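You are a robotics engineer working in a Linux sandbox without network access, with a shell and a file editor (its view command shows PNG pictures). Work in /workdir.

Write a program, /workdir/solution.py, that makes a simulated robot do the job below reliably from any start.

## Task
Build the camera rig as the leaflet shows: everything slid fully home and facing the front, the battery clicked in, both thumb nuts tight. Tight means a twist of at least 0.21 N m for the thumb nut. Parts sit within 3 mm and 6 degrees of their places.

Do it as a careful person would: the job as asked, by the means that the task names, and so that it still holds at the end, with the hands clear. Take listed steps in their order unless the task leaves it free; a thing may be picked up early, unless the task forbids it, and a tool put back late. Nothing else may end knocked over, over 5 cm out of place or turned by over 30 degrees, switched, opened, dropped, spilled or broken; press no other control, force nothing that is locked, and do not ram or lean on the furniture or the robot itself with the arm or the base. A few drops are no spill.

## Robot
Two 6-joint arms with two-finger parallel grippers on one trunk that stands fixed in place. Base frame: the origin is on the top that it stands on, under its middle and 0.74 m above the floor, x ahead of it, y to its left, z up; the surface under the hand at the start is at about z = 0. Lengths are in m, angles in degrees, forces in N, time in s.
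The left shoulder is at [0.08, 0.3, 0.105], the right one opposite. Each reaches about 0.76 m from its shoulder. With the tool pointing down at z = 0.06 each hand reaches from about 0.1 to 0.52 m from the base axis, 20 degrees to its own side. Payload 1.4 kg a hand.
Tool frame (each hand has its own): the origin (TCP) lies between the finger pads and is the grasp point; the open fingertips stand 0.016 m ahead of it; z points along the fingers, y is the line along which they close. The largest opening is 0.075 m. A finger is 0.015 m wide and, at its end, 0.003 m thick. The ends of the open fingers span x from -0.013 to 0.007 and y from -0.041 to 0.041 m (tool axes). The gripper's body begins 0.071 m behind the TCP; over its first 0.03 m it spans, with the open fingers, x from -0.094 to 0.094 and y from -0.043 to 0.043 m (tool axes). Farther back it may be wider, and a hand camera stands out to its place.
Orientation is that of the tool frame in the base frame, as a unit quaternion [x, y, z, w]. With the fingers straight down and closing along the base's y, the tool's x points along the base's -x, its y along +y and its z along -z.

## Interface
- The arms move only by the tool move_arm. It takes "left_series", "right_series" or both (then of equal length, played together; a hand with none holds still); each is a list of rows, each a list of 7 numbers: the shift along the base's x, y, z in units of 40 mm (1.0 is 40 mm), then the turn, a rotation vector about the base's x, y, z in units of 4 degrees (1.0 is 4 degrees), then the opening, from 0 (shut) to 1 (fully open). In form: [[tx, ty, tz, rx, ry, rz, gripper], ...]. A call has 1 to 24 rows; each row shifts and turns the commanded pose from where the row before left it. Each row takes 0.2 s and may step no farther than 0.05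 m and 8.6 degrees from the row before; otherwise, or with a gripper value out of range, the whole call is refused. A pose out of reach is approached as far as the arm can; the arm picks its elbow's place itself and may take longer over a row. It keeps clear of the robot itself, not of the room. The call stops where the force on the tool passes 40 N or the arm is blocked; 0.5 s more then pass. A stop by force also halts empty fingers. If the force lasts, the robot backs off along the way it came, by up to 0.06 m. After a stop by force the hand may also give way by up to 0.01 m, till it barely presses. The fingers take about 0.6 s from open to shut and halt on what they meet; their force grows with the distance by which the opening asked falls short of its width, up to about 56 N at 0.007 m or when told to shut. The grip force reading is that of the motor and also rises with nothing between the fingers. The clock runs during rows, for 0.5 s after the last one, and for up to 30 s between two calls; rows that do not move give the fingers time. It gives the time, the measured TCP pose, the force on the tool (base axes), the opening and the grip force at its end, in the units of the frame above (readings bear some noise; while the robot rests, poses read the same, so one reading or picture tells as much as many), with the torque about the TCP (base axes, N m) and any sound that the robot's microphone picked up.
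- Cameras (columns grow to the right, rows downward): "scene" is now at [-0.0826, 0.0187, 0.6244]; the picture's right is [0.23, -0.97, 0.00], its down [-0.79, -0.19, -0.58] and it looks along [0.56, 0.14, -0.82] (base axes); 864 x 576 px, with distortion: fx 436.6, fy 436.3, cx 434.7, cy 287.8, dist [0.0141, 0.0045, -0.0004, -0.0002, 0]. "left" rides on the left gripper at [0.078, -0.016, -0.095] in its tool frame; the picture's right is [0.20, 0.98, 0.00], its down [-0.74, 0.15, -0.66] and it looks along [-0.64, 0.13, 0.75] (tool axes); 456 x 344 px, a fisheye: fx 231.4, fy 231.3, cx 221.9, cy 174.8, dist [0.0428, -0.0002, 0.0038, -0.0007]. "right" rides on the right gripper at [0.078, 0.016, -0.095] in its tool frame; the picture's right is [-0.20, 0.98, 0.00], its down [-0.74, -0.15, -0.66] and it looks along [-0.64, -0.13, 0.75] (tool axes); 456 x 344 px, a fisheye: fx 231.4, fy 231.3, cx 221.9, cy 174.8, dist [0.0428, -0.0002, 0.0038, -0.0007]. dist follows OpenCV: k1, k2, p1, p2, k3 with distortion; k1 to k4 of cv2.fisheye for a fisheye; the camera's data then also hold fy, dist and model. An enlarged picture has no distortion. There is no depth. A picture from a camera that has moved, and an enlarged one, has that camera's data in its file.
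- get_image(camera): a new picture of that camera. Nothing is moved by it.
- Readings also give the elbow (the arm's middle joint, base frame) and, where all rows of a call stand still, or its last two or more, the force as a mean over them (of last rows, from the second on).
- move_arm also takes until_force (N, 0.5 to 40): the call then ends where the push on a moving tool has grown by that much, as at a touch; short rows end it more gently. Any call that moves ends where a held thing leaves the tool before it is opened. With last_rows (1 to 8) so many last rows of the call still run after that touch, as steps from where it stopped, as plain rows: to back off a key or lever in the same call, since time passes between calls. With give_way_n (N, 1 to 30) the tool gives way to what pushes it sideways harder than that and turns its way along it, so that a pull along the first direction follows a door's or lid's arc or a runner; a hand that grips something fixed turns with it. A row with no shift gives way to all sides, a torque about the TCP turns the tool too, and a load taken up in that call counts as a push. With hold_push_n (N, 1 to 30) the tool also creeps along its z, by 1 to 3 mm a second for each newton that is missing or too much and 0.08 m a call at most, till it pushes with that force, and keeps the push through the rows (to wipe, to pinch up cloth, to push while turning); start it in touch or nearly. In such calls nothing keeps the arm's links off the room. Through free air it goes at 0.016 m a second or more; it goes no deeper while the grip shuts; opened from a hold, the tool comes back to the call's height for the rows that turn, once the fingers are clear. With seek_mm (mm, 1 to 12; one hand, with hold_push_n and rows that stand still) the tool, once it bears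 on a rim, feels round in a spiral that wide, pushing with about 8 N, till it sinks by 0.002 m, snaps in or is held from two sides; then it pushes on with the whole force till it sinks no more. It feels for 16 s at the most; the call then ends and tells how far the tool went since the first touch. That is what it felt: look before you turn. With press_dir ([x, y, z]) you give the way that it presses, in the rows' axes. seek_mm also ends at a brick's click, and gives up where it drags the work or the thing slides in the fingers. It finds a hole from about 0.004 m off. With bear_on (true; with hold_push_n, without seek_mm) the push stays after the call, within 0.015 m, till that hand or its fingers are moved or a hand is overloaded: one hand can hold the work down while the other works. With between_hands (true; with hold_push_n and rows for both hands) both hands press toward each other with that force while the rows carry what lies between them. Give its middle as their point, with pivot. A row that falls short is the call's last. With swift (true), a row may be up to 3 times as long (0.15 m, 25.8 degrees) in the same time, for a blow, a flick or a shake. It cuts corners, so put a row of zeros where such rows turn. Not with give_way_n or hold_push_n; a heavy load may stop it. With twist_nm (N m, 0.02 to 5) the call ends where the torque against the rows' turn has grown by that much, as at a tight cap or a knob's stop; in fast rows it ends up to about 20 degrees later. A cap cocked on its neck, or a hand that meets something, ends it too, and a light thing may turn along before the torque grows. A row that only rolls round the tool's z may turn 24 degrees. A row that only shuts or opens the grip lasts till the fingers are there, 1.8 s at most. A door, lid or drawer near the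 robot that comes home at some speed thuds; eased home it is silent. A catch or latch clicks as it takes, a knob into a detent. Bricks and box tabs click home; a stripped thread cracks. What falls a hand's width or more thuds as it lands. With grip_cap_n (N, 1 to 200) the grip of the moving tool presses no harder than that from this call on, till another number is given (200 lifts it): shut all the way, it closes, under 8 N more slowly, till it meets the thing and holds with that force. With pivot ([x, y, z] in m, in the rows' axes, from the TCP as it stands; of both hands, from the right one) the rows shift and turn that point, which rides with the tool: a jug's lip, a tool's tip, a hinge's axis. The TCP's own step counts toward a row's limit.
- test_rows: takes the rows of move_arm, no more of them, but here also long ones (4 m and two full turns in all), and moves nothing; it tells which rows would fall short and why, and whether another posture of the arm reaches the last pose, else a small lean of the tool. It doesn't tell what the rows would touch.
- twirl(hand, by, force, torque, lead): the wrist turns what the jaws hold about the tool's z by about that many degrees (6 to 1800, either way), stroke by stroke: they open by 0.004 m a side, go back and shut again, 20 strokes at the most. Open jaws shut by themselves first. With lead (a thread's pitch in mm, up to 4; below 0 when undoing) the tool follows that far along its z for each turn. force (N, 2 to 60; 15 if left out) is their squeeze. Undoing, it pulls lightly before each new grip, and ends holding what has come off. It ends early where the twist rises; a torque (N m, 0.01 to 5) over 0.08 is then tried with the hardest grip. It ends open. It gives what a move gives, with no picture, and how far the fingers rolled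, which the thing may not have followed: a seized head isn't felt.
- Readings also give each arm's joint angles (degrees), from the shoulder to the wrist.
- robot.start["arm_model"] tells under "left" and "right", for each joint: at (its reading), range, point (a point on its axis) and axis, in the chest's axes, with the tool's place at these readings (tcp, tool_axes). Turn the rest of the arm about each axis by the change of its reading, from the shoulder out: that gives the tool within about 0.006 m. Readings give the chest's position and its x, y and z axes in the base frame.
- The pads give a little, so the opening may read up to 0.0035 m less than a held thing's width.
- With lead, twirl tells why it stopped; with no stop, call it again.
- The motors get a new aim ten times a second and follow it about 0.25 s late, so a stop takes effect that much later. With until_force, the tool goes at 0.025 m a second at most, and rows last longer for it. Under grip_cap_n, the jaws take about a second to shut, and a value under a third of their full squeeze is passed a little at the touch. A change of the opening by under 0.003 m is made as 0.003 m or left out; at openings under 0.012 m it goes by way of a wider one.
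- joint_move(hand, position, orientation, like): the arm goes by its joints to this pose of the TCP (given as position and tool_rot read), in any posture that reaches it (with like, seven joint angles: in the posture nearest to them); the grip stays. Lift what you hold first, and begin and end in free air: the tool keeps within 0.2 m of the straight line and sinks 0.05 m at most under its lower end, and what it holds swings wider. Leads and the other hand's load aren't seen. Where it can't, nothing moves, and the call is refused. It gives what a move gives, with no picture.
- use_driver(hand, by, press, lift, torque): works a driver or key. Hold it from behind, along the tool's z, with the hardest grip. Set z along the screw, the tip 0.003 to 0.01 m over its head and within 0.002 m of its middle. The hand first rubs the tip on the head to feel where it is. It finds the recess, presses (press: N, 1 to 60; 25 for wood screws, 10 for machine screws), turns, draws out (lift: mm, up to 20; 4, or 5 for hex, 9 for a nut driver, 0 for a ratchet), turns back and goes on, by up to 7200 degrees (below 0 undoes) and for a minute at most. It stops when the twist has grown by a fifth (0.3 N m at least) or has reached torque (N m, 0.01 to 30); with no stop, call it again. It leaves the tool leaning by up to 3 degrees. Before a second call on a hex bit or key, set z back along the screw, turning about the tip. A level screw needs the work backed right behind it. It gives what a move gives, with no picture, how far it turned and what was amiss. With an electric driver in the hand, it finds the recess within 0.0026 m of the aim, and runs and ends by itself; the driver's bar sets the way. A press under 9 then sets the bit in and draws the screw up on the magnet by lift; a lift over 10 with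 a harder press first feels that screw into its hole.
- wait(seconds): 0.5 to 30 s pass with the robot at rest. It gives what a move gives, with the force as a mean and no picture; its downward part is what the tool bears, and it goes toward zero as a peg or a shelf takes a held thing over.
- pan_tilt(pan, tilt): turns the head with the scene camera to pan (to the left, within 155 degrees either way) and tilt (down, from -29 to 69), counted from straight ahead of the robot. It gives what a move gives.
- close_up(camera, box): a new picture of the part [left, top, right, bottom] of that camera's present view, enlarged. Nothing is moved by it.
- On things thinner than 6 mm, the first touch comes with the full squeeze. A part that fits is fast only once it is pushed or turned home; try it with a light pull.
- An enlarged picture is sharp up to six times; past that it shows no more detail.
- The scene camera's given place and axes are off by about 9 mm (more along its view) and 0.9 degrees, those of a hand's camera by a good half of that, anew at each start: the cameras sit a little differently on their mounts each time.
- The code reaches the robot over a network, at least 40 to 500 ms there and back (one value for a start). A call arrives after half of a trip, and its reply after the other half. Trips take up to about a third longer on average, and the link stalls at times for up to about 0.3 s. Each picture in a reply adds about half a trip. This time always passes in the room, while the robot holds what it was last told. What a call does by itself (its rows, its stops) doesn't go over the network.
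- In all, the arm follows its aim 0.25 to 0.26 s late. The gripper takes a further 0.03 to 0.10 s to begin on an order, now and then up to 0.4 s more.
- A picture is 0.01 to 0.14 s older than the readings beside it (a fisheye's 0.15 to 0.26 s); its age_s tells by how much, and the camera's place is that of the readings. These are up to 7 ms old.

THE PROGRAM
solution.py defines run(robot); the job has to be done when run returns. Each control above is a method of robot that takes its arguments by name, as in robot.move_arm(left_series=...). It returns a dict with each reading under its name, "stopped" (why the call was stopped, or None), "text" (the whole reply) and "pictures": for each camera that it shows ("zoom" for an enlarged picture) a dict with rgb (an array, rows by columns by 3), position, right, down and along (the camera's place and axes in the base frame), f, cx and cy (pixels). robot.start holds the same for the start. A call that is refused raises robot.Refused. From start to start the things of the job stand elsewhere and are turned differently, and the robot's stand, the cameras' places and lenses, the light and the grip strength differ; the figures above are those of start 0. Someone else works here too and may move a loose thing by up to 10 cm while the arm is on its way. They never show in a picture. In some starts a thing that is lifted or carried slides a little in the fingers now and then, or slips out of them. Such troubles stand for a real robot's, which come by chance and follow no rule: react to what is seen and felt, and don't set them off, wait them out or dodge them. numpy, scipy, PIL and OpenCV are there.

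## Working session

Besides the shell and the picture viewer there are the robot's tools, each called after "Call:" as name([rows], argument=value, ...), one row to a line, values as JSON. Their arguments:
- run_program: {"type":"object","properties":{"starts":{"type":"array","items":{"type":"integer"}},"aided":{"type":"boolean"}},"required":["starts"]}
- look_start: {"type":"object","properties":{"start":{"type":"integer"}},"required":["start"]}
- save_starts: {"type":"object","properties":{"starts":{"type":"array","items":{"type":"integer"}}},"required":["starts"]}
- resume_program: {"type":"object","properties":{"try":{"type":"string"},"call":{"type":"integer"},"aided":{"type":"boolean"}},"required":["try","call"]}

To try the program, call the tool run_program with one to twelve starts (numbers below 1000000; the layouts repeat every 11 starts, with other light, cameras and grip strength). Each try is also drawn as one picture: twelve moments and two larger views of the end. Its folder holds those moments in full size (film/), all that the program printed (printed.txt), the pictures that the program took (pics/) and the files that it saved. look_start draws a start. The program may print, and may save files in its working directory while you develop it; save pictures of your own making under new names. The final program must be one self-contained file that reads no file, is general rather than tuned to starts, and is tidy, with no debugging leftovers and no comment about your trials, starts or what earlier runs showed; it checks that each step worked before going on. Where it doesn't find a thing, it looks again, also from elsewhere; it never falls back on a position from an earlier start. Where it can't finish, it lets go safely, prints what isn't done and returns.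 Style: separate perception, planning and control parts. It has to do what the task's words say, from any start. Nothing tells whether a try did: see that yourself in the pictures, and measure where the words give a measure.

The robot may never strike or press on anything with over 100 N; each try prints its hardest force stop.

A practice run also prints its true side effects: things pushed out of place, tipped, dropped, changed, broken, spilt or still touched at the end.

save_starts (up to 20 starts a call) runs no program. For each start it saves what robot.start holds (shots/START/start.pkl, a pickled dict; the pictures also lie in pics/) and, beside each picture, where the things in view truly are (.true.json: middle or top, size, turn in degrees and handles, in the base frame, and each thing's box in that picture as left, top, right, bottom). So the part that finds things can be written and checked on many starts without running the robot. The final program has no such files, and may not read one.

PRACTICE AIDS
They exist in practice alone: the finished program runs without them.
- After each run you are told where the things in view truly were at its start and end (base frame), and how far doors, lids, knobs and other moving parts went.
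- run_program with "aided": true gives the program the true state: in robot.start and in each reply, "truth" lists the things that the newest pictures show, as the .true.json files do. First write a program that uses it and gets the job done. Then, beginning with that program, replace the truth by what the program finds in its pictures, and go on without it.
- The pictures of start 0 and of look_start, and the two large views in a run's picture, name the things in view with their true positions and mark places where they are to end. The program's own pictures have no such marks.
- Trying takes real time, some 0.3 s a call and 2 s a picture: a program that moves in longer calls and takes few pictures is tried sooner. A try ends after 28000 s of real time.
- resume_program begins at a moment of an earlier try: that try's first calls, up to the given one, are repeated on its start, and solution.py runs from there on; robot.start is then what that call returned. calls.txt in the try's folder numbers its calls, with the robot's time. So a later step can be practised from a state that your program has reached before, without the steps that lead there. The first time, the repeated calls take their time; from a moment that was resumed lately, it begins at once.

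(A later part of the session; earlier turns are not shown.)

Call:
run_program(starts=[110,100,102,105], aided=true)

```text
start 110: the program ran to its end; ended at 359 s after 202 calls; force stops 1, the hardest at 46 N; side effects: vr battery is still touched; picture: runs/037_start110/film.png
truly, at the start (base frame, m): rig stand middle [0.434, 0.018, 0.082], turned -137.0 degrees; compact camera middle [0.584, 0.206, 0.035], turned 171.0 degrees; lens hood middle [0.675, 0.124, 0.025], turned -105.0 degrees; wooden grip middle [0.452, 0.317, 0.048], turned -145.0 degrees; wooden grip middle [0.341, -0.185, 0.048], turned -126.0 degrees; top bar middle [0.207, 0.221, 0.009], turned -118.0 degrees; camera light middle [0.25, -0.198, 0.03], turned 55.0 degrees; colour filter middle [0.278, 0.066, 0.034], turned -164.0 degrees; shotgun microphone middle [0.19, -0.059, 0.024], turned 45.0 degrees; foam windshield middle [0.115, 0.043, 0.015], turned 119.0 degrees; camera battery middle [0.435, 0.208, 0.022], turned -126.0 degrees; thumb nut middle [0.359, 0.131, 0.008], turned -115.0 degrees; thumb nut middle [0.284, -0.093, 0.008], turned 44.0 degrees; filter holder middle [0.278, 0.066, 0.011], turned -164.0 degrees; rig leaflet middle [0.575, -0.151, 0.273], turned -135.0 degrees
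truly, at the end (base frame, m): rig stand middle [0.434, 0.018, 0.082], turned -137.0 degrees; compact camera middle [0.425, 0.026, 0.075], turned -137.0 degrees; lens hood middle [0.675, 0.124, 0.025], turned -105.0 degrees; wooden grip middle [0.452, 0.317, 0.048], turned -145.0 degrees; wooden grip middle [0.341, -0.185, 0.048], turned -126.0 degrees; top bar middle [0.207, 0.221, 0.009], turned -118.0 degrees; camera light middle [0.25, -0.198, 0.03], turned 55.0 degrees; colour filter middle [0.278, 0.066, 0.034], turned -164.0 degrees; shotgun microphone middle [0.19, -0.059, 0.024], turned 45.0 degrees; foam windshield middle [0.115, 0.043, 0.015], turned 119.0 degrees; camera battery middle [0.416, -0.007, 0.114], turned -137.0 degrees; thumb nut middle [0.359, 0.131, 0.008], turned -115.0 degrees; thumb nut middle [0.284, -0.093, 0.008], turned 44.0 degrees; filter holder middle [0.278, 0.066, 0.011], turned -164.0 degrees; rig leaflet middle [0.575, -0.151, 0.273], turned -135.0 degrees
Setback: the left arm was stopped: stopped in row 10 (left hand): the arm was blocked (hand on something outside); the commanded pose is now the measured one.
Setback: the left arm was stopped: stopped in row 2 (left hand): the force on the tool passed its limit at 46 N (the readings are from after the stop); the commanded pose is now the measured one.
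Setback: the left arm was stopped: stopped in row 10 (left hand): the arm was blocked (hand on something outside); the commanded pose is now the measured one.
Setback: the left arm was stopped: stopped in row 10 (left hand): the arm was blocked (hand on something outside); the commanded pose is now the measured one.

start 100: the program ran to its end; ended at 497 s after 242 calls; force stops 1, the hardest at 45 N; side effects: vr battery is still touched; picture: runs/037_start100/film.png
truly, at the start (base frame, m): rig stand middle [0.434, 0.107, 0.082], turned -89.0 degrees; compact camera middle [0.443, 0.304, 0.035], turned -90.0 degrees; lens hood middle [0.281, 0.376, 0.025], turned -179.0 degrees; wooden grip middle [0.364, 0.281, 0.048], turned 25.0 degrees; wooden grip middle [0.341, -0.148, 0.048], turned 138.0 degrees; top bar middle [0.178, 0.175, 0.009], turned 81.0 degrees; camera light middle [0.272, 0.057, 0.03], turned 13.0 degrees; colour filter middle [0.482, -0.116, 0.034], turned -58.0 degrees; shotgun microphone middle [0.647, -0.177, 0.024], turned 125.0 degrees; foam windshield middle [0.257, -0.21, 0.015], turned -166.0 degrees; camera battery middle [0.283, 0.26, 0.008], turned -106.0 degrees; thumb nut middle [0.309, 0.121, 0.008], turned 74.0 degrees; thumb nut middle [0.281, -0.037, 0.008], turned -3.0 degrees; filter holder middle [0.482, -0.116, 0.011], turned -58.0 degrees; rig leaflet middle [0.664, 0.1, 0.273], turned -90.0 degrees
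truly, at the end (base frame, m): rig stand middle [0.434, 0.107, 0.082], turned -89.0 degrees; compact camera middle [0.422, 0.106, 0.075], turned -89.0 degrees; lens hood middle [0.281, 0.376, 0.025], turned -179.0 degrees; wooden grip middle [0.364, 0.281, 0.048], turned 25.0 degrees; wooden grip middle [0.341, -0.148, 0.048], turned 138.0 degrees; top bar middle [0.178, 0.175, 0.009], turned 81.0 degrees; camera light middle [0.272, 0.057, 0.03], turned 13.0 degrees; colour filter middle [0.482, -0.116, 0.034], turned -58.0 degrees; shotgun microphone middle [0.647, -0.177, 0.024], turned 125.0 degrees; foam windshield middle [0.257, -0.21, 0.015], turned -166.0 degrees; camera battery middle [0.44, 0.079, 0.113], turned 91.0 degrees; thumb nut middle [0.309, 0.121, 0.008], turned 74.0 degrees; thumb nut middle [0.281, -0.037, 0.008], turned -3.0 degrees; rig leaflet middle [0.664, 0.1, 0.273], turned -90.0 degrees; filter holder middle [0.482, -0.116, 0.011], turned -58.0 degrees
Setback: the left arm was stopped: stopped in row 3 (left hand): the arm was blocked (hand on something outside); the commanded pose is now the measured one.
Setback: the left arm was stopped: stopped in row 3 (left hand): the force on the tool passed its limit at 45 N (the readings are from after the stop); the commanded pose is now the measured one.
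Setback: the left arm was stopped: stopped in row 3 (left hand): the arm was blocked (hand on something outside); the commanded pose is now the measured one.
Setback: the left arm was stopped: stopped in row 3 (left hand): the arm was blocked (hand on something outside); the commanded pose is now the measured one.

start 102: the program ran to its end; ended at 604 s after 255 calls; force stops 0; side effects: vr battery is still touched; picture: runs/037_start102/film.png
truly, at the start (base frame, m): rig stand middle [0.455, 0.049, 0.082], turned -136.0 degrees; compact camera middle [0.61, 0.232, 0.035], turned -101.0 degrees; lens hood middle [0.729, 0.278, 0.025], turned -5.0 degrees; wooden grip middle [0.819, 0.283, 0.048], turned 62.0 degrees; wooden grip middle [0.272, -0.206, 0.048], turned 15.0 degrees; top bar middle [0.356, 0.287, 0.009], turned 74.0 degrees; camera light middle [0.177, -0.149, 0.03], turned 114.0 degrees; colour filter middle [0.231, -0.03, 0.034], turned -109.0 degrees; shotgun microphone middle [0.232, 0.108, 0.024], turned 37.0 degrees; foam windshield middle [0.135, -0.009, 0.015], turned 165.0 degrees; camera battery middle [0.483, 0.233, 0.022], turned -111.0 degrees; thumb nut middle [0.429, 0.18, 0.008], turned -147.0 degrees; thumb nut middle [0.296, 0.044, 0.008], turned 104.0 degrees; filter holder middle [0.231, -0.03, 0.011], turned -109.0 degrees; rig leaflet middle [0.611, -0.116, 0.273], turned -135.0 degrees
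truly, at the end (base frame, m): rig stand middle [0.455, 0.049, 0.082], turned -136.0 degrees; compact camera middle [0.444, 0.062, 0.075], turned -138.0 degrees; lens hood middle [0.729, 0.278, 0.025], turned -5.0 degrees; wooden grip middle [0.819, 0.283, 0.048], turned 62.0 degrees; wooden grip middle [0.272, -0.206, 0.048], turned 15.0 degrees; top bar middle [0.356, 0.287, 0.009], turned 74.0 degrees; camera light middle [0.177, -0.149, 0.03], turned 114.0 degrees; colour filter middle [0.231, -0.03, 0.034], turned -109.0 degrees; shotgun microphone middle [0.232, 0.108, 0.024], turned 37.0 degrees; foam windshield middle [0.135, -0.009, 0.015], turned 165.0 degrees; camera battery middle [0.434, 0.03, 0.104], turned -138.0 degrees; thumb nut middle [0.429, 0.18, 0.008], turned -147.0 degrees; thumb nut middle [0.296, 0.044, 0.008], turned 104.0 degrees; rig leaflet middle [0.611, -0.116, 0.273], turned -135.0 degrees; filter holder middle [0.231, -0.03, 0.011], turned -109.0 degrees
Setback: the left arm was stopped: stopped in row 10 (left hand): the arm was blocked (hand on something outside); the commanded pose is now the measured one.
Setback: the left arm was stopped: stopped in row 10 (left hand): the arm was blocked (hand on something outside); the commanded pose is now the measured one.
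Setback: the left arm was stopped: stopped in row 3 (left hand): the arm was blocked (hand on something outside); the commanded pose is now the measured one.
Setback: the left arm was stopped: stopped in row 3 (left hand): the arm was blocked (hand on something outside); the commanded pose is now the measured one.

start 105: the program ran to its end; ended at 905 s after 472 calls; force stops 0; side effects: none; picture: runs/037_start105/film.png
truly, at the start (base frame, m): rig stand middle [0.407, 0.159, 0.082], turned -135.0 degrees; compact camera middle [0.553, 0.317, 0.035], turned -166.0 degrees; lens hood middle [0.528, 0.456, 0.025], turned 108.0 degrees; wooden grip middle [0.693, 0.392, 0.048], turned 50.0 degrees; wooden grip middle [0.16, -0.058, 0.048], turned 81.0 degrees; top bar middle [0.268, 0.426, 0.009], turned -127.0 degrees; camera light middle [0.09, -0.102, 0.03], turned -56.0 degrees; colour filter middle [0.243, 0.019, 0.034], turned -123.0 degrees; shotgun microphone middle [0.264, -0.097, 0.024], turned -170.0 degrees; foam windshield middle [0.105, 0.153, 0.015], turned -17.0 degrees; camera battery middle [0.422, 0.411, 0.008], turned 123.0 degrees; thumb nut middle [0.343, 0.273, 0.008], turned -114.0 degrees; thumb nut middle [0.245, 0.145, 0.008], turned -112.0 degrees; filter holder middle [0.243, 0.019, 0.011], turned -123.0 degrees; rig leaflet middle [0.575, -0.01, 0.273], turned -135.0 degrees
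truly, at the end (base frame, m): rig stand middle [0.407, 0.159, 0.082], turned -135.0 degrees; compact camera middle [0.398, 0.168, 0.075], turned -137.0 degrees; lens hood middle [0.373, 0.194, 0.079], turned -137.0 degrees; wooden grip middle [0.484, 0.23, 0.088], turned -18.0 degrees; wooden grip middle [0.336, 0.081, 0.088], turned 82.0 degrees; top bar middle [0.402, 0.163, 0.144], turned -135.0 degrees; camera light middle [0.09, -0.102, 0.03], turned -56.0 degrees; colour filter middle [0.243, 0.019, 0.034], turned -123.0 degrees; shotgun microphone middle [0.264, -0.097, 0.024], turned -170.0 degrees; foam windshield middle [0.105, 0.153, 0.015], turned -17.0 degrees; camera battery middle [0.39, 0.137, 0.104], turned 43.0 degrees; thumb nut middle [0.484, 0.23, 0.162], turned -39.0 degrees; thumb nut middle [0.245, 0.145, 0.008], turned -112.0 degrees; rig leaflet middle [0.575, -0.01, 0.273], turned -135.0 degrees; filter holder middle [0.243, 0.019, 0.011], turned -123.0 degrees
Setback: the nut is not where it was.
Setback: a pose is out of the left arm's reach.
Setback: a pose is out of the left arm's reach.
Setback: a pose is out of the left arm's reach.
```

```bash
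cd /workdir; for r in 110 100 102; do echo == $r; sed -n '/===== camera/,$p' runs/037_start$r/log.txt | grep -vE "  see.*([^DE]|D )$|SAVED|check_load|  reach|slide_to|bear_out|search" | sed -E 's/ +/ /g' | cut -c1-170; done
```

```text
== 110
54 ===== camera cpu 39 07:59:00
56 go_to_lookout 33 right [0.37 0.05 0.22]
66 go_to_lookout 37 left [0.58 0.18 0.2 ]
68 go_to_lookout 33 left [0.4 0.12 0.25]
69 plan_leg camera l(38, 16, 60)20deg cost 5.1 put [0.35 0.25]
72 overlook True
79 seize 39.7/40 56.1
92 plan_leg camera l(0, -15, 39.5)50deg cost 0.9 seat
96 overlook True
103 seize 43.2/44.2 56.2
114 approach [[-1.0, -46.5, 4.5]] doubt [0.3 0.3 0.3 0.2 0.1 0.2]
116 home_in 0.56
118 try_mouth 0 True [[-0.2, -34.7, 0.5]] [ 1. -4. -3.]
123 advance short -0.0 beside 1.5 turn 0.2
128 inspect short -0.1 beside 0.6 turn 0.1
128 ===== battery cpu 47 08:00:36
128 plan_leg battery l(0, 0, 37.5)20deg cost 0.4 seat
130 overlook True
138 seize 33.2/34 36.7
149 approach [[0.5, 0.2, 34.5], [0.5, 0.1, 34.4]] doubt [0.3 0.3 0.4 0.3 0.3 0.4]
153 home_in 0.48
154 try_mouth 0 True [[0.1, 0.6, 23.5], [0.1, 0.7, 23.5]] [-1. 5. 2.]
157 wiggle (3,) short 17.5 beside 2.9 turn 0.7 [-0. 2. 2.]
159 wiggle (6,) short 10.5 beside 9.0 turn 1.2 [-0. 0. 3.]
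161 advance short 11.4 beside 8.4 turn 0.9
162 see l camera 1.20 506mm [-0.2 -8.7 0.6 -0.1 0.4 -1.0] WIDE
166 inspect short 10.2 beside 1.3 turn 1.6
172 TROUBLE the left arm was stopped: stopped in row 10 (left hand): the arm was blocked (hand on something outside); the commanded pose is now the measured one
172 SEND from [-37.0, 19.0, 80.0, 57.0, 2.0, -95.0] to [-37.0, 27.0, 86.0, 91.0, 13.0, -89.0] 6 at [-37.0, 19.0, 78.0, 59.0, 4.0, -95.0] [-0.1 0.1 4.2]
172 ===== battery cpu 50 08:01:35
177 see l battery 1.18 169mm [0.3 -0.9 -1.1 3.4 1.5 -0.9] WIDE
184 TROUBLE the left arm was stopped: stopped in row 2 (left hand): the force on the tool passed its limit at 46 N (the readings are from after the stop); the commanded p
184 SEND from [-37.0, 39.0, 96.0, 54.0, 14.0, -96.0] to [-37.0, 42.0, 98.0, 48.0, 14.0, -97.0] 3 at [-37.0, 30.0, 90.0, 69.0, 13.0, -93.0] [ 0.8 -2. 9. ]
184 ===== battery cpu 51 08:01:49
189 see l camera 1.12 685mm [0.9 7.9 1.0 -0.2 0.1 0.7] WIDE
193 TROUBLE the left arm was stopped: stopped in row 10 (left hand): the arm was blocked (hand on something outside); the commanded pose is now the measured one
193 SEND from [-37.0, 22.0, 77.0, 58.0, 2.0, -95.0] to [-37.0, 30.0, 84.0, 92.0, 13.0, -89.0] 6 at [-38.0, 22.0, 76.0, 57.0, 3.0, -95.0] [0. 0. 1.8]
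193 ===== battery cpu 51 08:02:01
202 TROUBLE the left arm was stopped: stopped in row 10 (left hand): the arm was blocked (hand on something outside); the commanded pose is now the measured one
202 SEND from [-37.0, 20.0, 78.0, 57.0, 2.0, -96.0] to [-37.0, 28.0, 85.0, 91.0, 14.0, -90.0] 6 at [-38.0, 20.0, 77.0, 60.0, 3.0, -95.0] [ 0.1 -0.7 7.5]
202 ===== battery cpu 52 08:02:11
202 FINISHED ['camera'] cpu 52 08:02:11
== 100
82 ===== camera cpu 45 07:59:35
83 go_to_lookout 37 right [0.33 0.1 0.19]
89 go_to_lookout 29 left [0.34 0.33 0.19]
93 go_to_lookout 34 left [ 0.53 -0.22 0.2 ]
95 plan_leg camera l(0, -32, 39.5)20deg cost 3.6 seat
99 overlook True
107 seize 39.2/40 60.4
118 approach [[-0.9, -46.2, 5.5]] doubt [0.3 0.4 0.4 0.2 0.2 0.2]
119 home_in 0.39
121 try_mouth 0 True [[0.6, -31.8, 1.4]] [-1. -4. -3.]
126 advance short 0.5 beside 1.4 turn 0.1
131 inspect short 0.3 beside 1.1 turn 0.6
131 ===== battery cpu 51 08:00:52
131 plan_leg battery l(0, 0, 37.5)S0deg cost 8.0 put [ 0.12 -0.12]
133 overlook True
139 seize 33.7/34 34.8
152 plan_leg battery r(0, 0, 37.5)30deg cost 2.1 seat
160 overlook True
166 seize 33.2/34 35.4
173 see r battery 0.89 205mm [0.3 3.8 0.0 2.3 0.2 0.1] WIDE
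178 approach [[1.8, 1.2, 31.6], [1.8, 1.1, 31.6]] doubt [0.4 0.6 0.4 1.5 0.4 0.8]
186 home_in 0.16
187 try_mouth 0 True [[-0.4, 1.3, 22.4], [-0.4, 1.3, 22.3]] [-1. 1. 1.]
190 wiggle (3,) short 8.6 beside 0.7 turn 0.6 [-1. 0. 2.]
192 advance short 9.5 beside 2.6 turn 0.8
197 inspect short 10.0 beside 1.9 turn 1.7
209 TROUBLE the left arm was stopped: stopped in row 3 (left hand): the arm was blocked (hand on something outside); the commanded pose is now the measured one
209 SEND from [-34.0, 36.0, 74.0, 84.0, -11.0, 41.0] to [-34.0, 39.0, 75.0, 86.0, -13.0, 41.0] 3 at [-33.0, 27.0, 67.0, 68.0, -2.0, 45.0] [-0.2 0.3 5.3]
209 ===== battery cpu 69 08:03:17
220 TROUBLE the left arm was stopped: stopped in row 3 (left hand): the force on the tool passed its limit at 45 N (the readings are from after the stop); the commanded p
220 SEND from [-34.0, 35.0, 76.0, 83.0, -11.0, 42.0] to [-34.0, 37.0, 77.0, 85.0, -12.0, 42.0] 3 at [-34.0, 26.0, 68.0, 68.0, -2.0, 45.0] [-1.5 1.2 5.7]
220 ===== battery cpu 69 08:03:28
231 TROUBLE the left arm was stopped: stopped in row 3 (left hand): the arm was blocked (hand on something outside); the commanded pose is now the measured one
231 SEND from [-32.0, 38.0, 70.0, 82.0, -7.0, 25.0] to [-32.0, 41.0, 71.0, 83.0, -8.0, 25.0] 3 at [-32.0, 29.0, 63.0, 71.0, -2.0, 27.0] [-1.5 -0.1 4.8]
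231 ===== battery cpu 70 08:03:40
242 TROUBLE the left arm was stopped: stopped in row 3 (left hand): the arm was blocked (hand on something outside); the commanded pose is now the measured one
242 SEND from [-33.0, 38.0, 71.0, 83.0, -8.0, 25.0] to [-33.0, 40.0, 73.0, 84.0, -9.0, 24.0] 3 at [-32.0, 28.0, 64.0, 69.0, -0.0, 27.0] [-0.2 0.2 6.8]
242 ===== battery cpu 70 08:03:51
242 FINISHED ['camera'] cpu 70 08:03:51
== 102
86 ===== camera cpu 50 07:59:47
87 go_to_lookout 27 right [ 0.25 -0.24 0.2 ]
89 see r windshield 0.70 40mm [3.6 -4.6 0.3 -0.0 -0.0 1.1] WIDE
91 trials r holder [T3/3 g0.63 f0.96 e44]
91 accept holder T3/0 cert 16 [ 0.23 -0.03 0.01]
95 go_to_lookout 27 left [ 0.17 -0.08 0.21]
102 go_to_lookout 17 right [ 0.11 -0.12 0.21]
103 see r filter 1.02 219mm [-2.8 1.4 0.4 -0.2 0.0 3.4] WIDE
103 see r holder 0.89 521mm [0.7 2.7 -0.1 0.0 0.1 -1.6] WIDE
103 plan_leg camera l(0, -15, 39.5)40deg cost 1.1 seat
108 overlook True
115 seize 43.0/44.2 58.1
126 approach [[1.5, -46.5, 3.4]] doubt [0.3 0.3 0.3 0.2 0.2 0.2]
128 home_in 0.76
130 try_mouth 0 True [[-0.9, -33.8, 0.7]] [ 1. -6. -5.]
135 advance short 0.5 beside 1.0 turn 0.3
140 inspect short 0.0 beside 0.9 turn 0.6
140 ===== battery cpu 57 08:01:12
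144 go_to_lookout 21 right [ 0.25 -0.23 0.2 ]
146 see r nut 1.06 182mm [2.3 -0.4 -0.2 -0.1 0.0 -0.0] WIDE
146 see r stand 1.02 1334mm [-1.5 1.4 -0.6 0.2 -0.1 -0.2] WIDE
147 see r microphone 0.73 465mm [3.4 0.1 -0.1 -0.0 -0.0 -2.4] WIDE
151 go_to_lookout 21 left [ 0.17 -0.08 0.21]
157 go_to_lookout 17 right [ 0.11 -0.12 0.21]
158 plan_leg battery l(0, 0, 37.5)30deg cost 0.4 seat
163 overlook True
170 seize 33.3/34 38.6
181 approach [[1.2, 0.9, 29.2], [1.2, 0.7, 29.3]] doubt [0.3 0.3 0.3 0.3 0.3 0.4]
186 home_in 0.23
187 try_mouth 0 True [[-0.1, 0.4, 22.5], [-0.1, 0.4, 22.4]] [-1. 3. 1.]
190 wiggle (3,) short 16.4 beside 1.3 turn 0.7 [-0. 1. 3.]
192 wiggle (6,) short 9.7 beside 6.9 turn 1.4 [-0. 0. 5.]
194 advance short 10.6 beside 6.0 turn 1.1
195 see l camera 1.30 509mm [-0.3 -5.8 0.5 0.3 0.4 -0.7] WIDE
199 inspect short 10.8 beside 0.9 turn 0.3
205 TROUBLE the left arm was stopped: stopped in row 10 (left hand): the arm was blocked (hand on something outside); the commanded pose is now the measured one
205 SEND from [-29.0, 25.0, 72.0, 65.0, -0.0, -92.0] to [-29.0, 33.0, 78.0, 90.0, 14.0, -87.0] 6 at [-30.0, 26.0, 71.0, 66.0, 2.0, -92.0] [ 0. -0.1 1.6]
205 ===== battery cpu 63 08:03:07
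212 go_to_lookout 19 right [ 0.13 -0.14 0.19]
217 go_to_lookout 20 left [ 0.14 -0.04 0.25]
223 go_to_lookout 7 right [ 0.45 -0.44 0.24]
230 see l battery 1.11 177mm [-0.3 -1.1 -1.4 1.9 2.1 -0.2] WIDE
234 TROUBLE the left arm was stopped: stopped in row 10 (left hand): the arm was blocked (hand on something outside); the commanded pose is now the measured one
234 SEND from [-29.0, 24.0, 73.0, 65.0, -1.0, -92.0] to [-30.0, 33.0, 79.0, 89.0, 14.0, -88.0] 6 at [-30.0, 25.0, 72.0, 65.0, 3.0, -92.0] [ 0.6 -0.5 1.5]
234 ===== battery cpu 66 08:03:57
244 text: heard: snap
244 TROUBLE the left arm was stopped: stopped in row 3 (left hand): the arm was blocked (hand on something outside); the commanded pose is now the measured one
244 SEND from [-29.0, 37.0, 72.0, 88.0, 12.0, -68.0] to [-30.0, 39.0, 73.0, 89.0, 15.0, -67.0] 3 at [-31.0, 30.0, 65.0, 68.0, 3.0, -72.0] [ 1.1 -2.2 1.4]
244 ===== battery cpu 66 08:04:09
249 see l battery 1.03 236mm [0.6 -0.3 -9.6 -0.7 -1.5 -0.1] WIDE
255 TROUBLE the left arm was stopped: stopped in row 3 (left hand): the arm was blocked (hand on something outside); the commanded pose is now the measured one
255 SEND from [-30.0, 38.0, 76.0, 87.0, 15.0, -67.0] to [-30.0, 40.0, 78.0, 90.0, 17.0, -67.0] 3 at [-31.0, 28.0, 68.0, 66.0, 3.0, -72.0] [ 1.1 -0.4 2.9]
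255 ===== battery cpu 67 08:04:23
255 FINISHED ['camera'] cpu 67 08:04:23
```

```bash
cd /workdir && sed -n '/===== camera/,$p' runs/037_start105/log.txt | grep -vE "  see.*([^DE]|D )$|SAVED|check_load|  reach|slide_to|bear_out|search" | sed -E 's/ +/ /g' | cut -c1-170; grep -n "def plan_press" -A32 src/h_grasps.py
```

```text
67 ===== camera cpu 43 07:59:20
72 go_to_lookout 40 left [0.48 0.33 0.19]
76 go_to_lookout 36 left [0.49 0.51 0.22]
81 go_to_lookout 28 left [ 0.18 -0.06 0.21]
82 plan_leg camera l(0, -15, 39.5)40deg cost 2.4 seat
86 overlook True
94 seize 43.3/44.2 51
105 approach [[0.5, -45.4, 6.3]] doubt [0.3 0.3 0.3 0.2 0.2 0.2]
110 home_in 0.98
112 try_mouth 0 True [[-0.7, -32.6, 1.1]] [ 2. -4. -3.]
117 advance short 0.0 beside 1.7 turn 0.3
122 inspect short -0.1 beside 0.8 turn 0.3
122 ===== battery cpu 49 08:00:40
126 go_to_lookout 38 right [ 0.1 -0.05 0.21]
127 see r filter 0.72 230mm [1.0 -0.7 -0.1 -0.0 0.0 7.0] WIDE
128 plan_leg battery l(0, 0, 37.5)0deg cost 3.2 seat
133 overlook True
140 seize 33.1/34 40.3
146 see l battery 1.25 265mm [-0.2 6.2 0.1 7.7 0.2 0.2] WIDE
148 see s battery 0.96 175mm [-0.3 -3.7 -0.3 -2.0 0.6 -0.2] WIDE
151 approach [[-0.4, -0.5, 33.2], [-0.4, -0.4, 33.1]] doubt [0.3 0.4 0.4 0.5 0.4 0.4]
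155 home_in 0.49
156 try_mouth 0 False [[0.6, 1.2, 25.4], [0.6, 1.1, 25.2]] [-0. -2. 4.]
161 home_in 0.49
162 try_mouth 1 True [[0.6, -0.4, 19.7], [0.6, -0.4, 19.8]] [-0. -1. 2.]
164 wiggle (3,) short 8.7 beside 3.8 turn 1.2 [-2. 3. 4.]
166 advance short 9.8 beside 3.8 turn 1.3
171 see s camera 1.11 839mm [0.4 -3.3 -0.8 0.0 0.1 -0.3] WIDE
171 inspect short 10.2 beside 0.1 turn 0.9
180 text: heard: snap
185 inspect short -0.5 beside 1.2 turn 1.4
185 ===== hood cpu 55 08:02:21
185 plan_leg hood l(0, 0, 25)20deg cost 3.3 put [0.45 0.43]
188 overlook True
195 seize 55.4/56 39.5
199 see l hood 1.02 893mm [-0.0 -2.4 -4.4 -4.1 0.2 0.2] WIDE
207 plan_leg hood l(0, 0, 25)40deg cost 1.2 seat
210 overlook True
217 seize 55.4/56 39.8
223 see l camera 1.01 474mm [-1.3 -1.6 -0.1 0.3 0.1 -0.9] WIDE
228 approach [[0.9, -23.5, -2.1]] doubt [0.3 0.3 0.3 0.3 0.3 0.3]
234 home_in 0.38
235 try_mouth 0 True [[-0.9, -10.4, -0.3]] [ 1. -2. -1.]
238 advance short -4.8 beside 0.5 turn 0.8
239 see l camera 1.17 264mm [0.3 5.4 0.5 -0.2 -0.3 -1.3] WIDE
243 inspect short 1.7 beside 1.1 turn 0.8
250 regrasp short 1.1 beside 0.9 turn 0.4
253 advance short -0.2 beside 1.0 turn 0.5
258 inspect short -0.1 beside 0.7 turn 0.6
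258 ===== left grip cpu 61 08:04:01
258 plan_leg grip l(0, 0, 48)50deg cost 1.2 seat
261 overlook True
269 seize 28.9/29 50.8
274 see l grip 0.97 236mm [0.9 3.1 0.2 0.2 -0.2 -0.0] WIDE
278 see l grip 0.98 116mm [-0.8 -3.8 0.1 -3.1 0.7 0.0] WIDE
279 approach [[0.5, -0.2, 130.0]] doubt [0.4 0.5 0.4 0.4 0.3 1.1]
280 home_in 0.20
281 try_mouth 0 True [[0.3, -0.5, 117.6]] [-4. 2. 2.]
288 advance short 0.5 beside 0.4 turn 0.3
293 inspect short 0.8 beside 0.6 turn 0.1
293 ===== right grip cpu 63 08:05:01
293 plan_leg grip l(0, 0, 65)30deg cost 0.6 seat
296 overlook True
304 seize 28.9/29 51.5
310 see l grip 1.04 318mm [0.4 1.7 -1.2 -1.2 -0.3 0.0] WIDE
314 see l grip 1.07 132mm [0.3 -3.6 3.5 -0.8 -0.3 0.0] WIDE
315 approach [[1.3, 0.3, 131.1]] doubt [0.4 0.6 0.7 0.6 0.3 1.1]
318 home_in 0.49
319 try_mouth 0 False [[0.3, -0.2, 125.3]] [-1. 2. 5.]
323 home_in 0.44
324 try_mouth 1 False [[-0.2, -0.1, 125.6]] [-1. 1. 5.]
327 see l grip 1.09 129mm [0.2 -3.0 2.8 -1.8 -0.2 0.0] WIDE
336 home_in 1.22
337 try_mouth 2 False [[1.2, -0.9, 126.2]] [-0. 1. 6.]
343 home_in 0.40
344 try_mouth 3 False [[-0.3, -0.6, 126.2]] [0. 2. 6.]
348 home_in 0.34
349 try_mouth 4 False [[-0.1, 1.1, 126.2]] [-1. 2. 6.]
359 home_in 0.67
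360 try_mouth 5 True [[0.3, -1.8, 118.6]] [-1. 3. 1.]
367 advance short 1.4 beside 0.4 turn 0.3
372 inspect short -0.1 beside 0.4 turn 0.5
372 ===== top bar cpu 68 08:07:19
372 plan_leg bar l(45, -16, 7.5)20deg cost 1.5 seat
375 overlook True
381 seize 30.4/31 51
396 approach [[0.7, 0.6, 32.2], [0.7, 0.2, 32.5]] doubt [0.3 0.3 0.4 0.2 0.1 0.1]
401 home_in 0.40
402 try_mouth 0 True [[0.1, -1.2, 23.9], [0.1, -1.0, 23.7]] [-1. 2. -0.]
405 advance short 0.5 beside 1.3 turn 0.2
410 inspect short 0.9 beside 1.4 turn 0.9
410 ===== left nut cpu 72 08:08:15
410 plan_leg nut l(0, 0, 11)25deg cost 1.0 seat
412 see l nut 1.11 177mm [0.7 3.2 -0.2 0.1 0.1 0.0] WIDE
412 overlook True
414 see l nut 0.16 179mm [-0.3 -0.0 -0.0 -0.0 -0.1 0.0] BAD
414 lose nut
414 TROUBLE the nut is not where it was
414 ===== left nut cpu 74 08:08:23
415 go_to_lookout 40 left [0.28 0.34 0.21]
417 recall nut False
418 trials l nut [F90/4 g0.84 f1.30 e18]
418 accept nut F91/4 cert 16 [0.39 0.35 0.01]
420 go_to_lookout 38 left [0.38 0.35 0.2 ]
422 plan_leg nut l(0, 0, 11)25deg cost 1.2 seat
425 overlook True
431 seize 26.5/28.4 51.3
441 approach [[-0.9, 0.4, 22.1]] doubt [0.8 0.5 0.6 0.5 0.5 1.1]
444 home_in 0.29
445 try_mouth 0 False [[-0.6, 0.5, 17.5]] [-3. 3. 5.]
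454 home_in 0.45
455 try_mouth 1 False [[-0.5, 0.7, 17.9]] [-1. 3. 4.]
462 home_in 0.50
463 try_mouth 2 True [[0.2, -0.0, 10.5]] [-3. 3. 1.]
467 advance short 8.2 beside 0.6 turn 0.7
472 inspect short 7.9 beside 0.4 turn 0.7
472 plan_stroke ('left', 30, 120)
472 TROUBLE a pose is out of the left arm's reach
472 ===== left nut cpu 80 08:10:00
472 plan_stroke ('left', 30, 120)
472 TROUBLE a pose is out of the left arm's reach
472 ===== left nut cpu 80 08:10:00
472 plan_stroke ('left', 30, 120)
472 TROUBLE a pose is out of the left arm's reach
472 ===== left nut cpu 80 08:10:00
472 FINISHED ['camera', 'battery', 'hood', 'left grip', 'right grip', 'top bar'] cpu 80 08:10:00
482:def plan_press(world, body, point):
483-    """An arm, and the turn of its tool, with which the shut fingers can press down on a point."""
484-    choices = [(lean, rot(rot(Z * toward * DEG) @ Y * lean * DEG) @ rot(Z * roll * DEG) @ rot(math.pi * Y))
485-               for lean in range(0, 50, 10) for toward in range(0, 360 if lean else 1, 30) for roll in range(0, 360, 20)]
486-    tools = np.array([pose(point, rotation) @ pose(-FINGERTIP) for _, rotation in choices])
487-    paths = np.array([shift(z=-0.012) @ tools, shift(z=0.02) @ tools])
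488-    options = []
489-    for arm in world.arms:
490-        q = arm.posture_for(paths[0])[0]
491-        costs = comfort(arm, paths) + np.array([(lean / 25) ** 2 for lean, _ in choices]) + 3 * np.abs(q[:, 4])
492-        space = Space(arm, world.obstacles_when_parked(arm, [body]), world.wall, 0.0)
493-        order = np.argsort(costs)[:np.isfinite(costs).sum()]
494-        free = (i for i in order if space.clearance(q[i:i + 1], 0.01)[0] > 6 * MM)
495-        options += [(costs[i], arm, tools[i, :3, :3]) for i in itertools.islice(free, 1)]
496-    return min(options, key=lambda option: option[0])[1:] if options else None
497-
498-
499-STROKE_OPENING = 0.046
500-
501-
502-def plan_stroke(world, nut, axis):
503-    """An arm, a grasp, and the falling angles about an axis of the longest good stroke round a nut."""
504-    angles = -np.arange(0, 720, 6) * DEG
505-    turns = np.array([axis @ turn(Z, angle) for angle in angles[:60]])
506-    options = []
507-    for arm in world.arms:
508-        space = Space(arm, world.obstacles_when_parked(arm, [nut]), world.wall, STROKE_OPENING)
509-        for grasp in HANDLINGS["nut"].square_grasps():
510-            lean = math.acos(np.clip(-grasp.tool[2, 2], -1, 1)) / DEG
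511-            if lean > 70 or grasp.tool[0, 1] < 0:
512-                continue
513-            q, room = arm.posture_for(np.array([turns, shift(z=-8 * MM) @ turns]) @ grasp.tool)
514-            fits = (room.min(0) > 6 * DEG) & (np.abs(q[0, :, 4]) < 65 * DEG)
```

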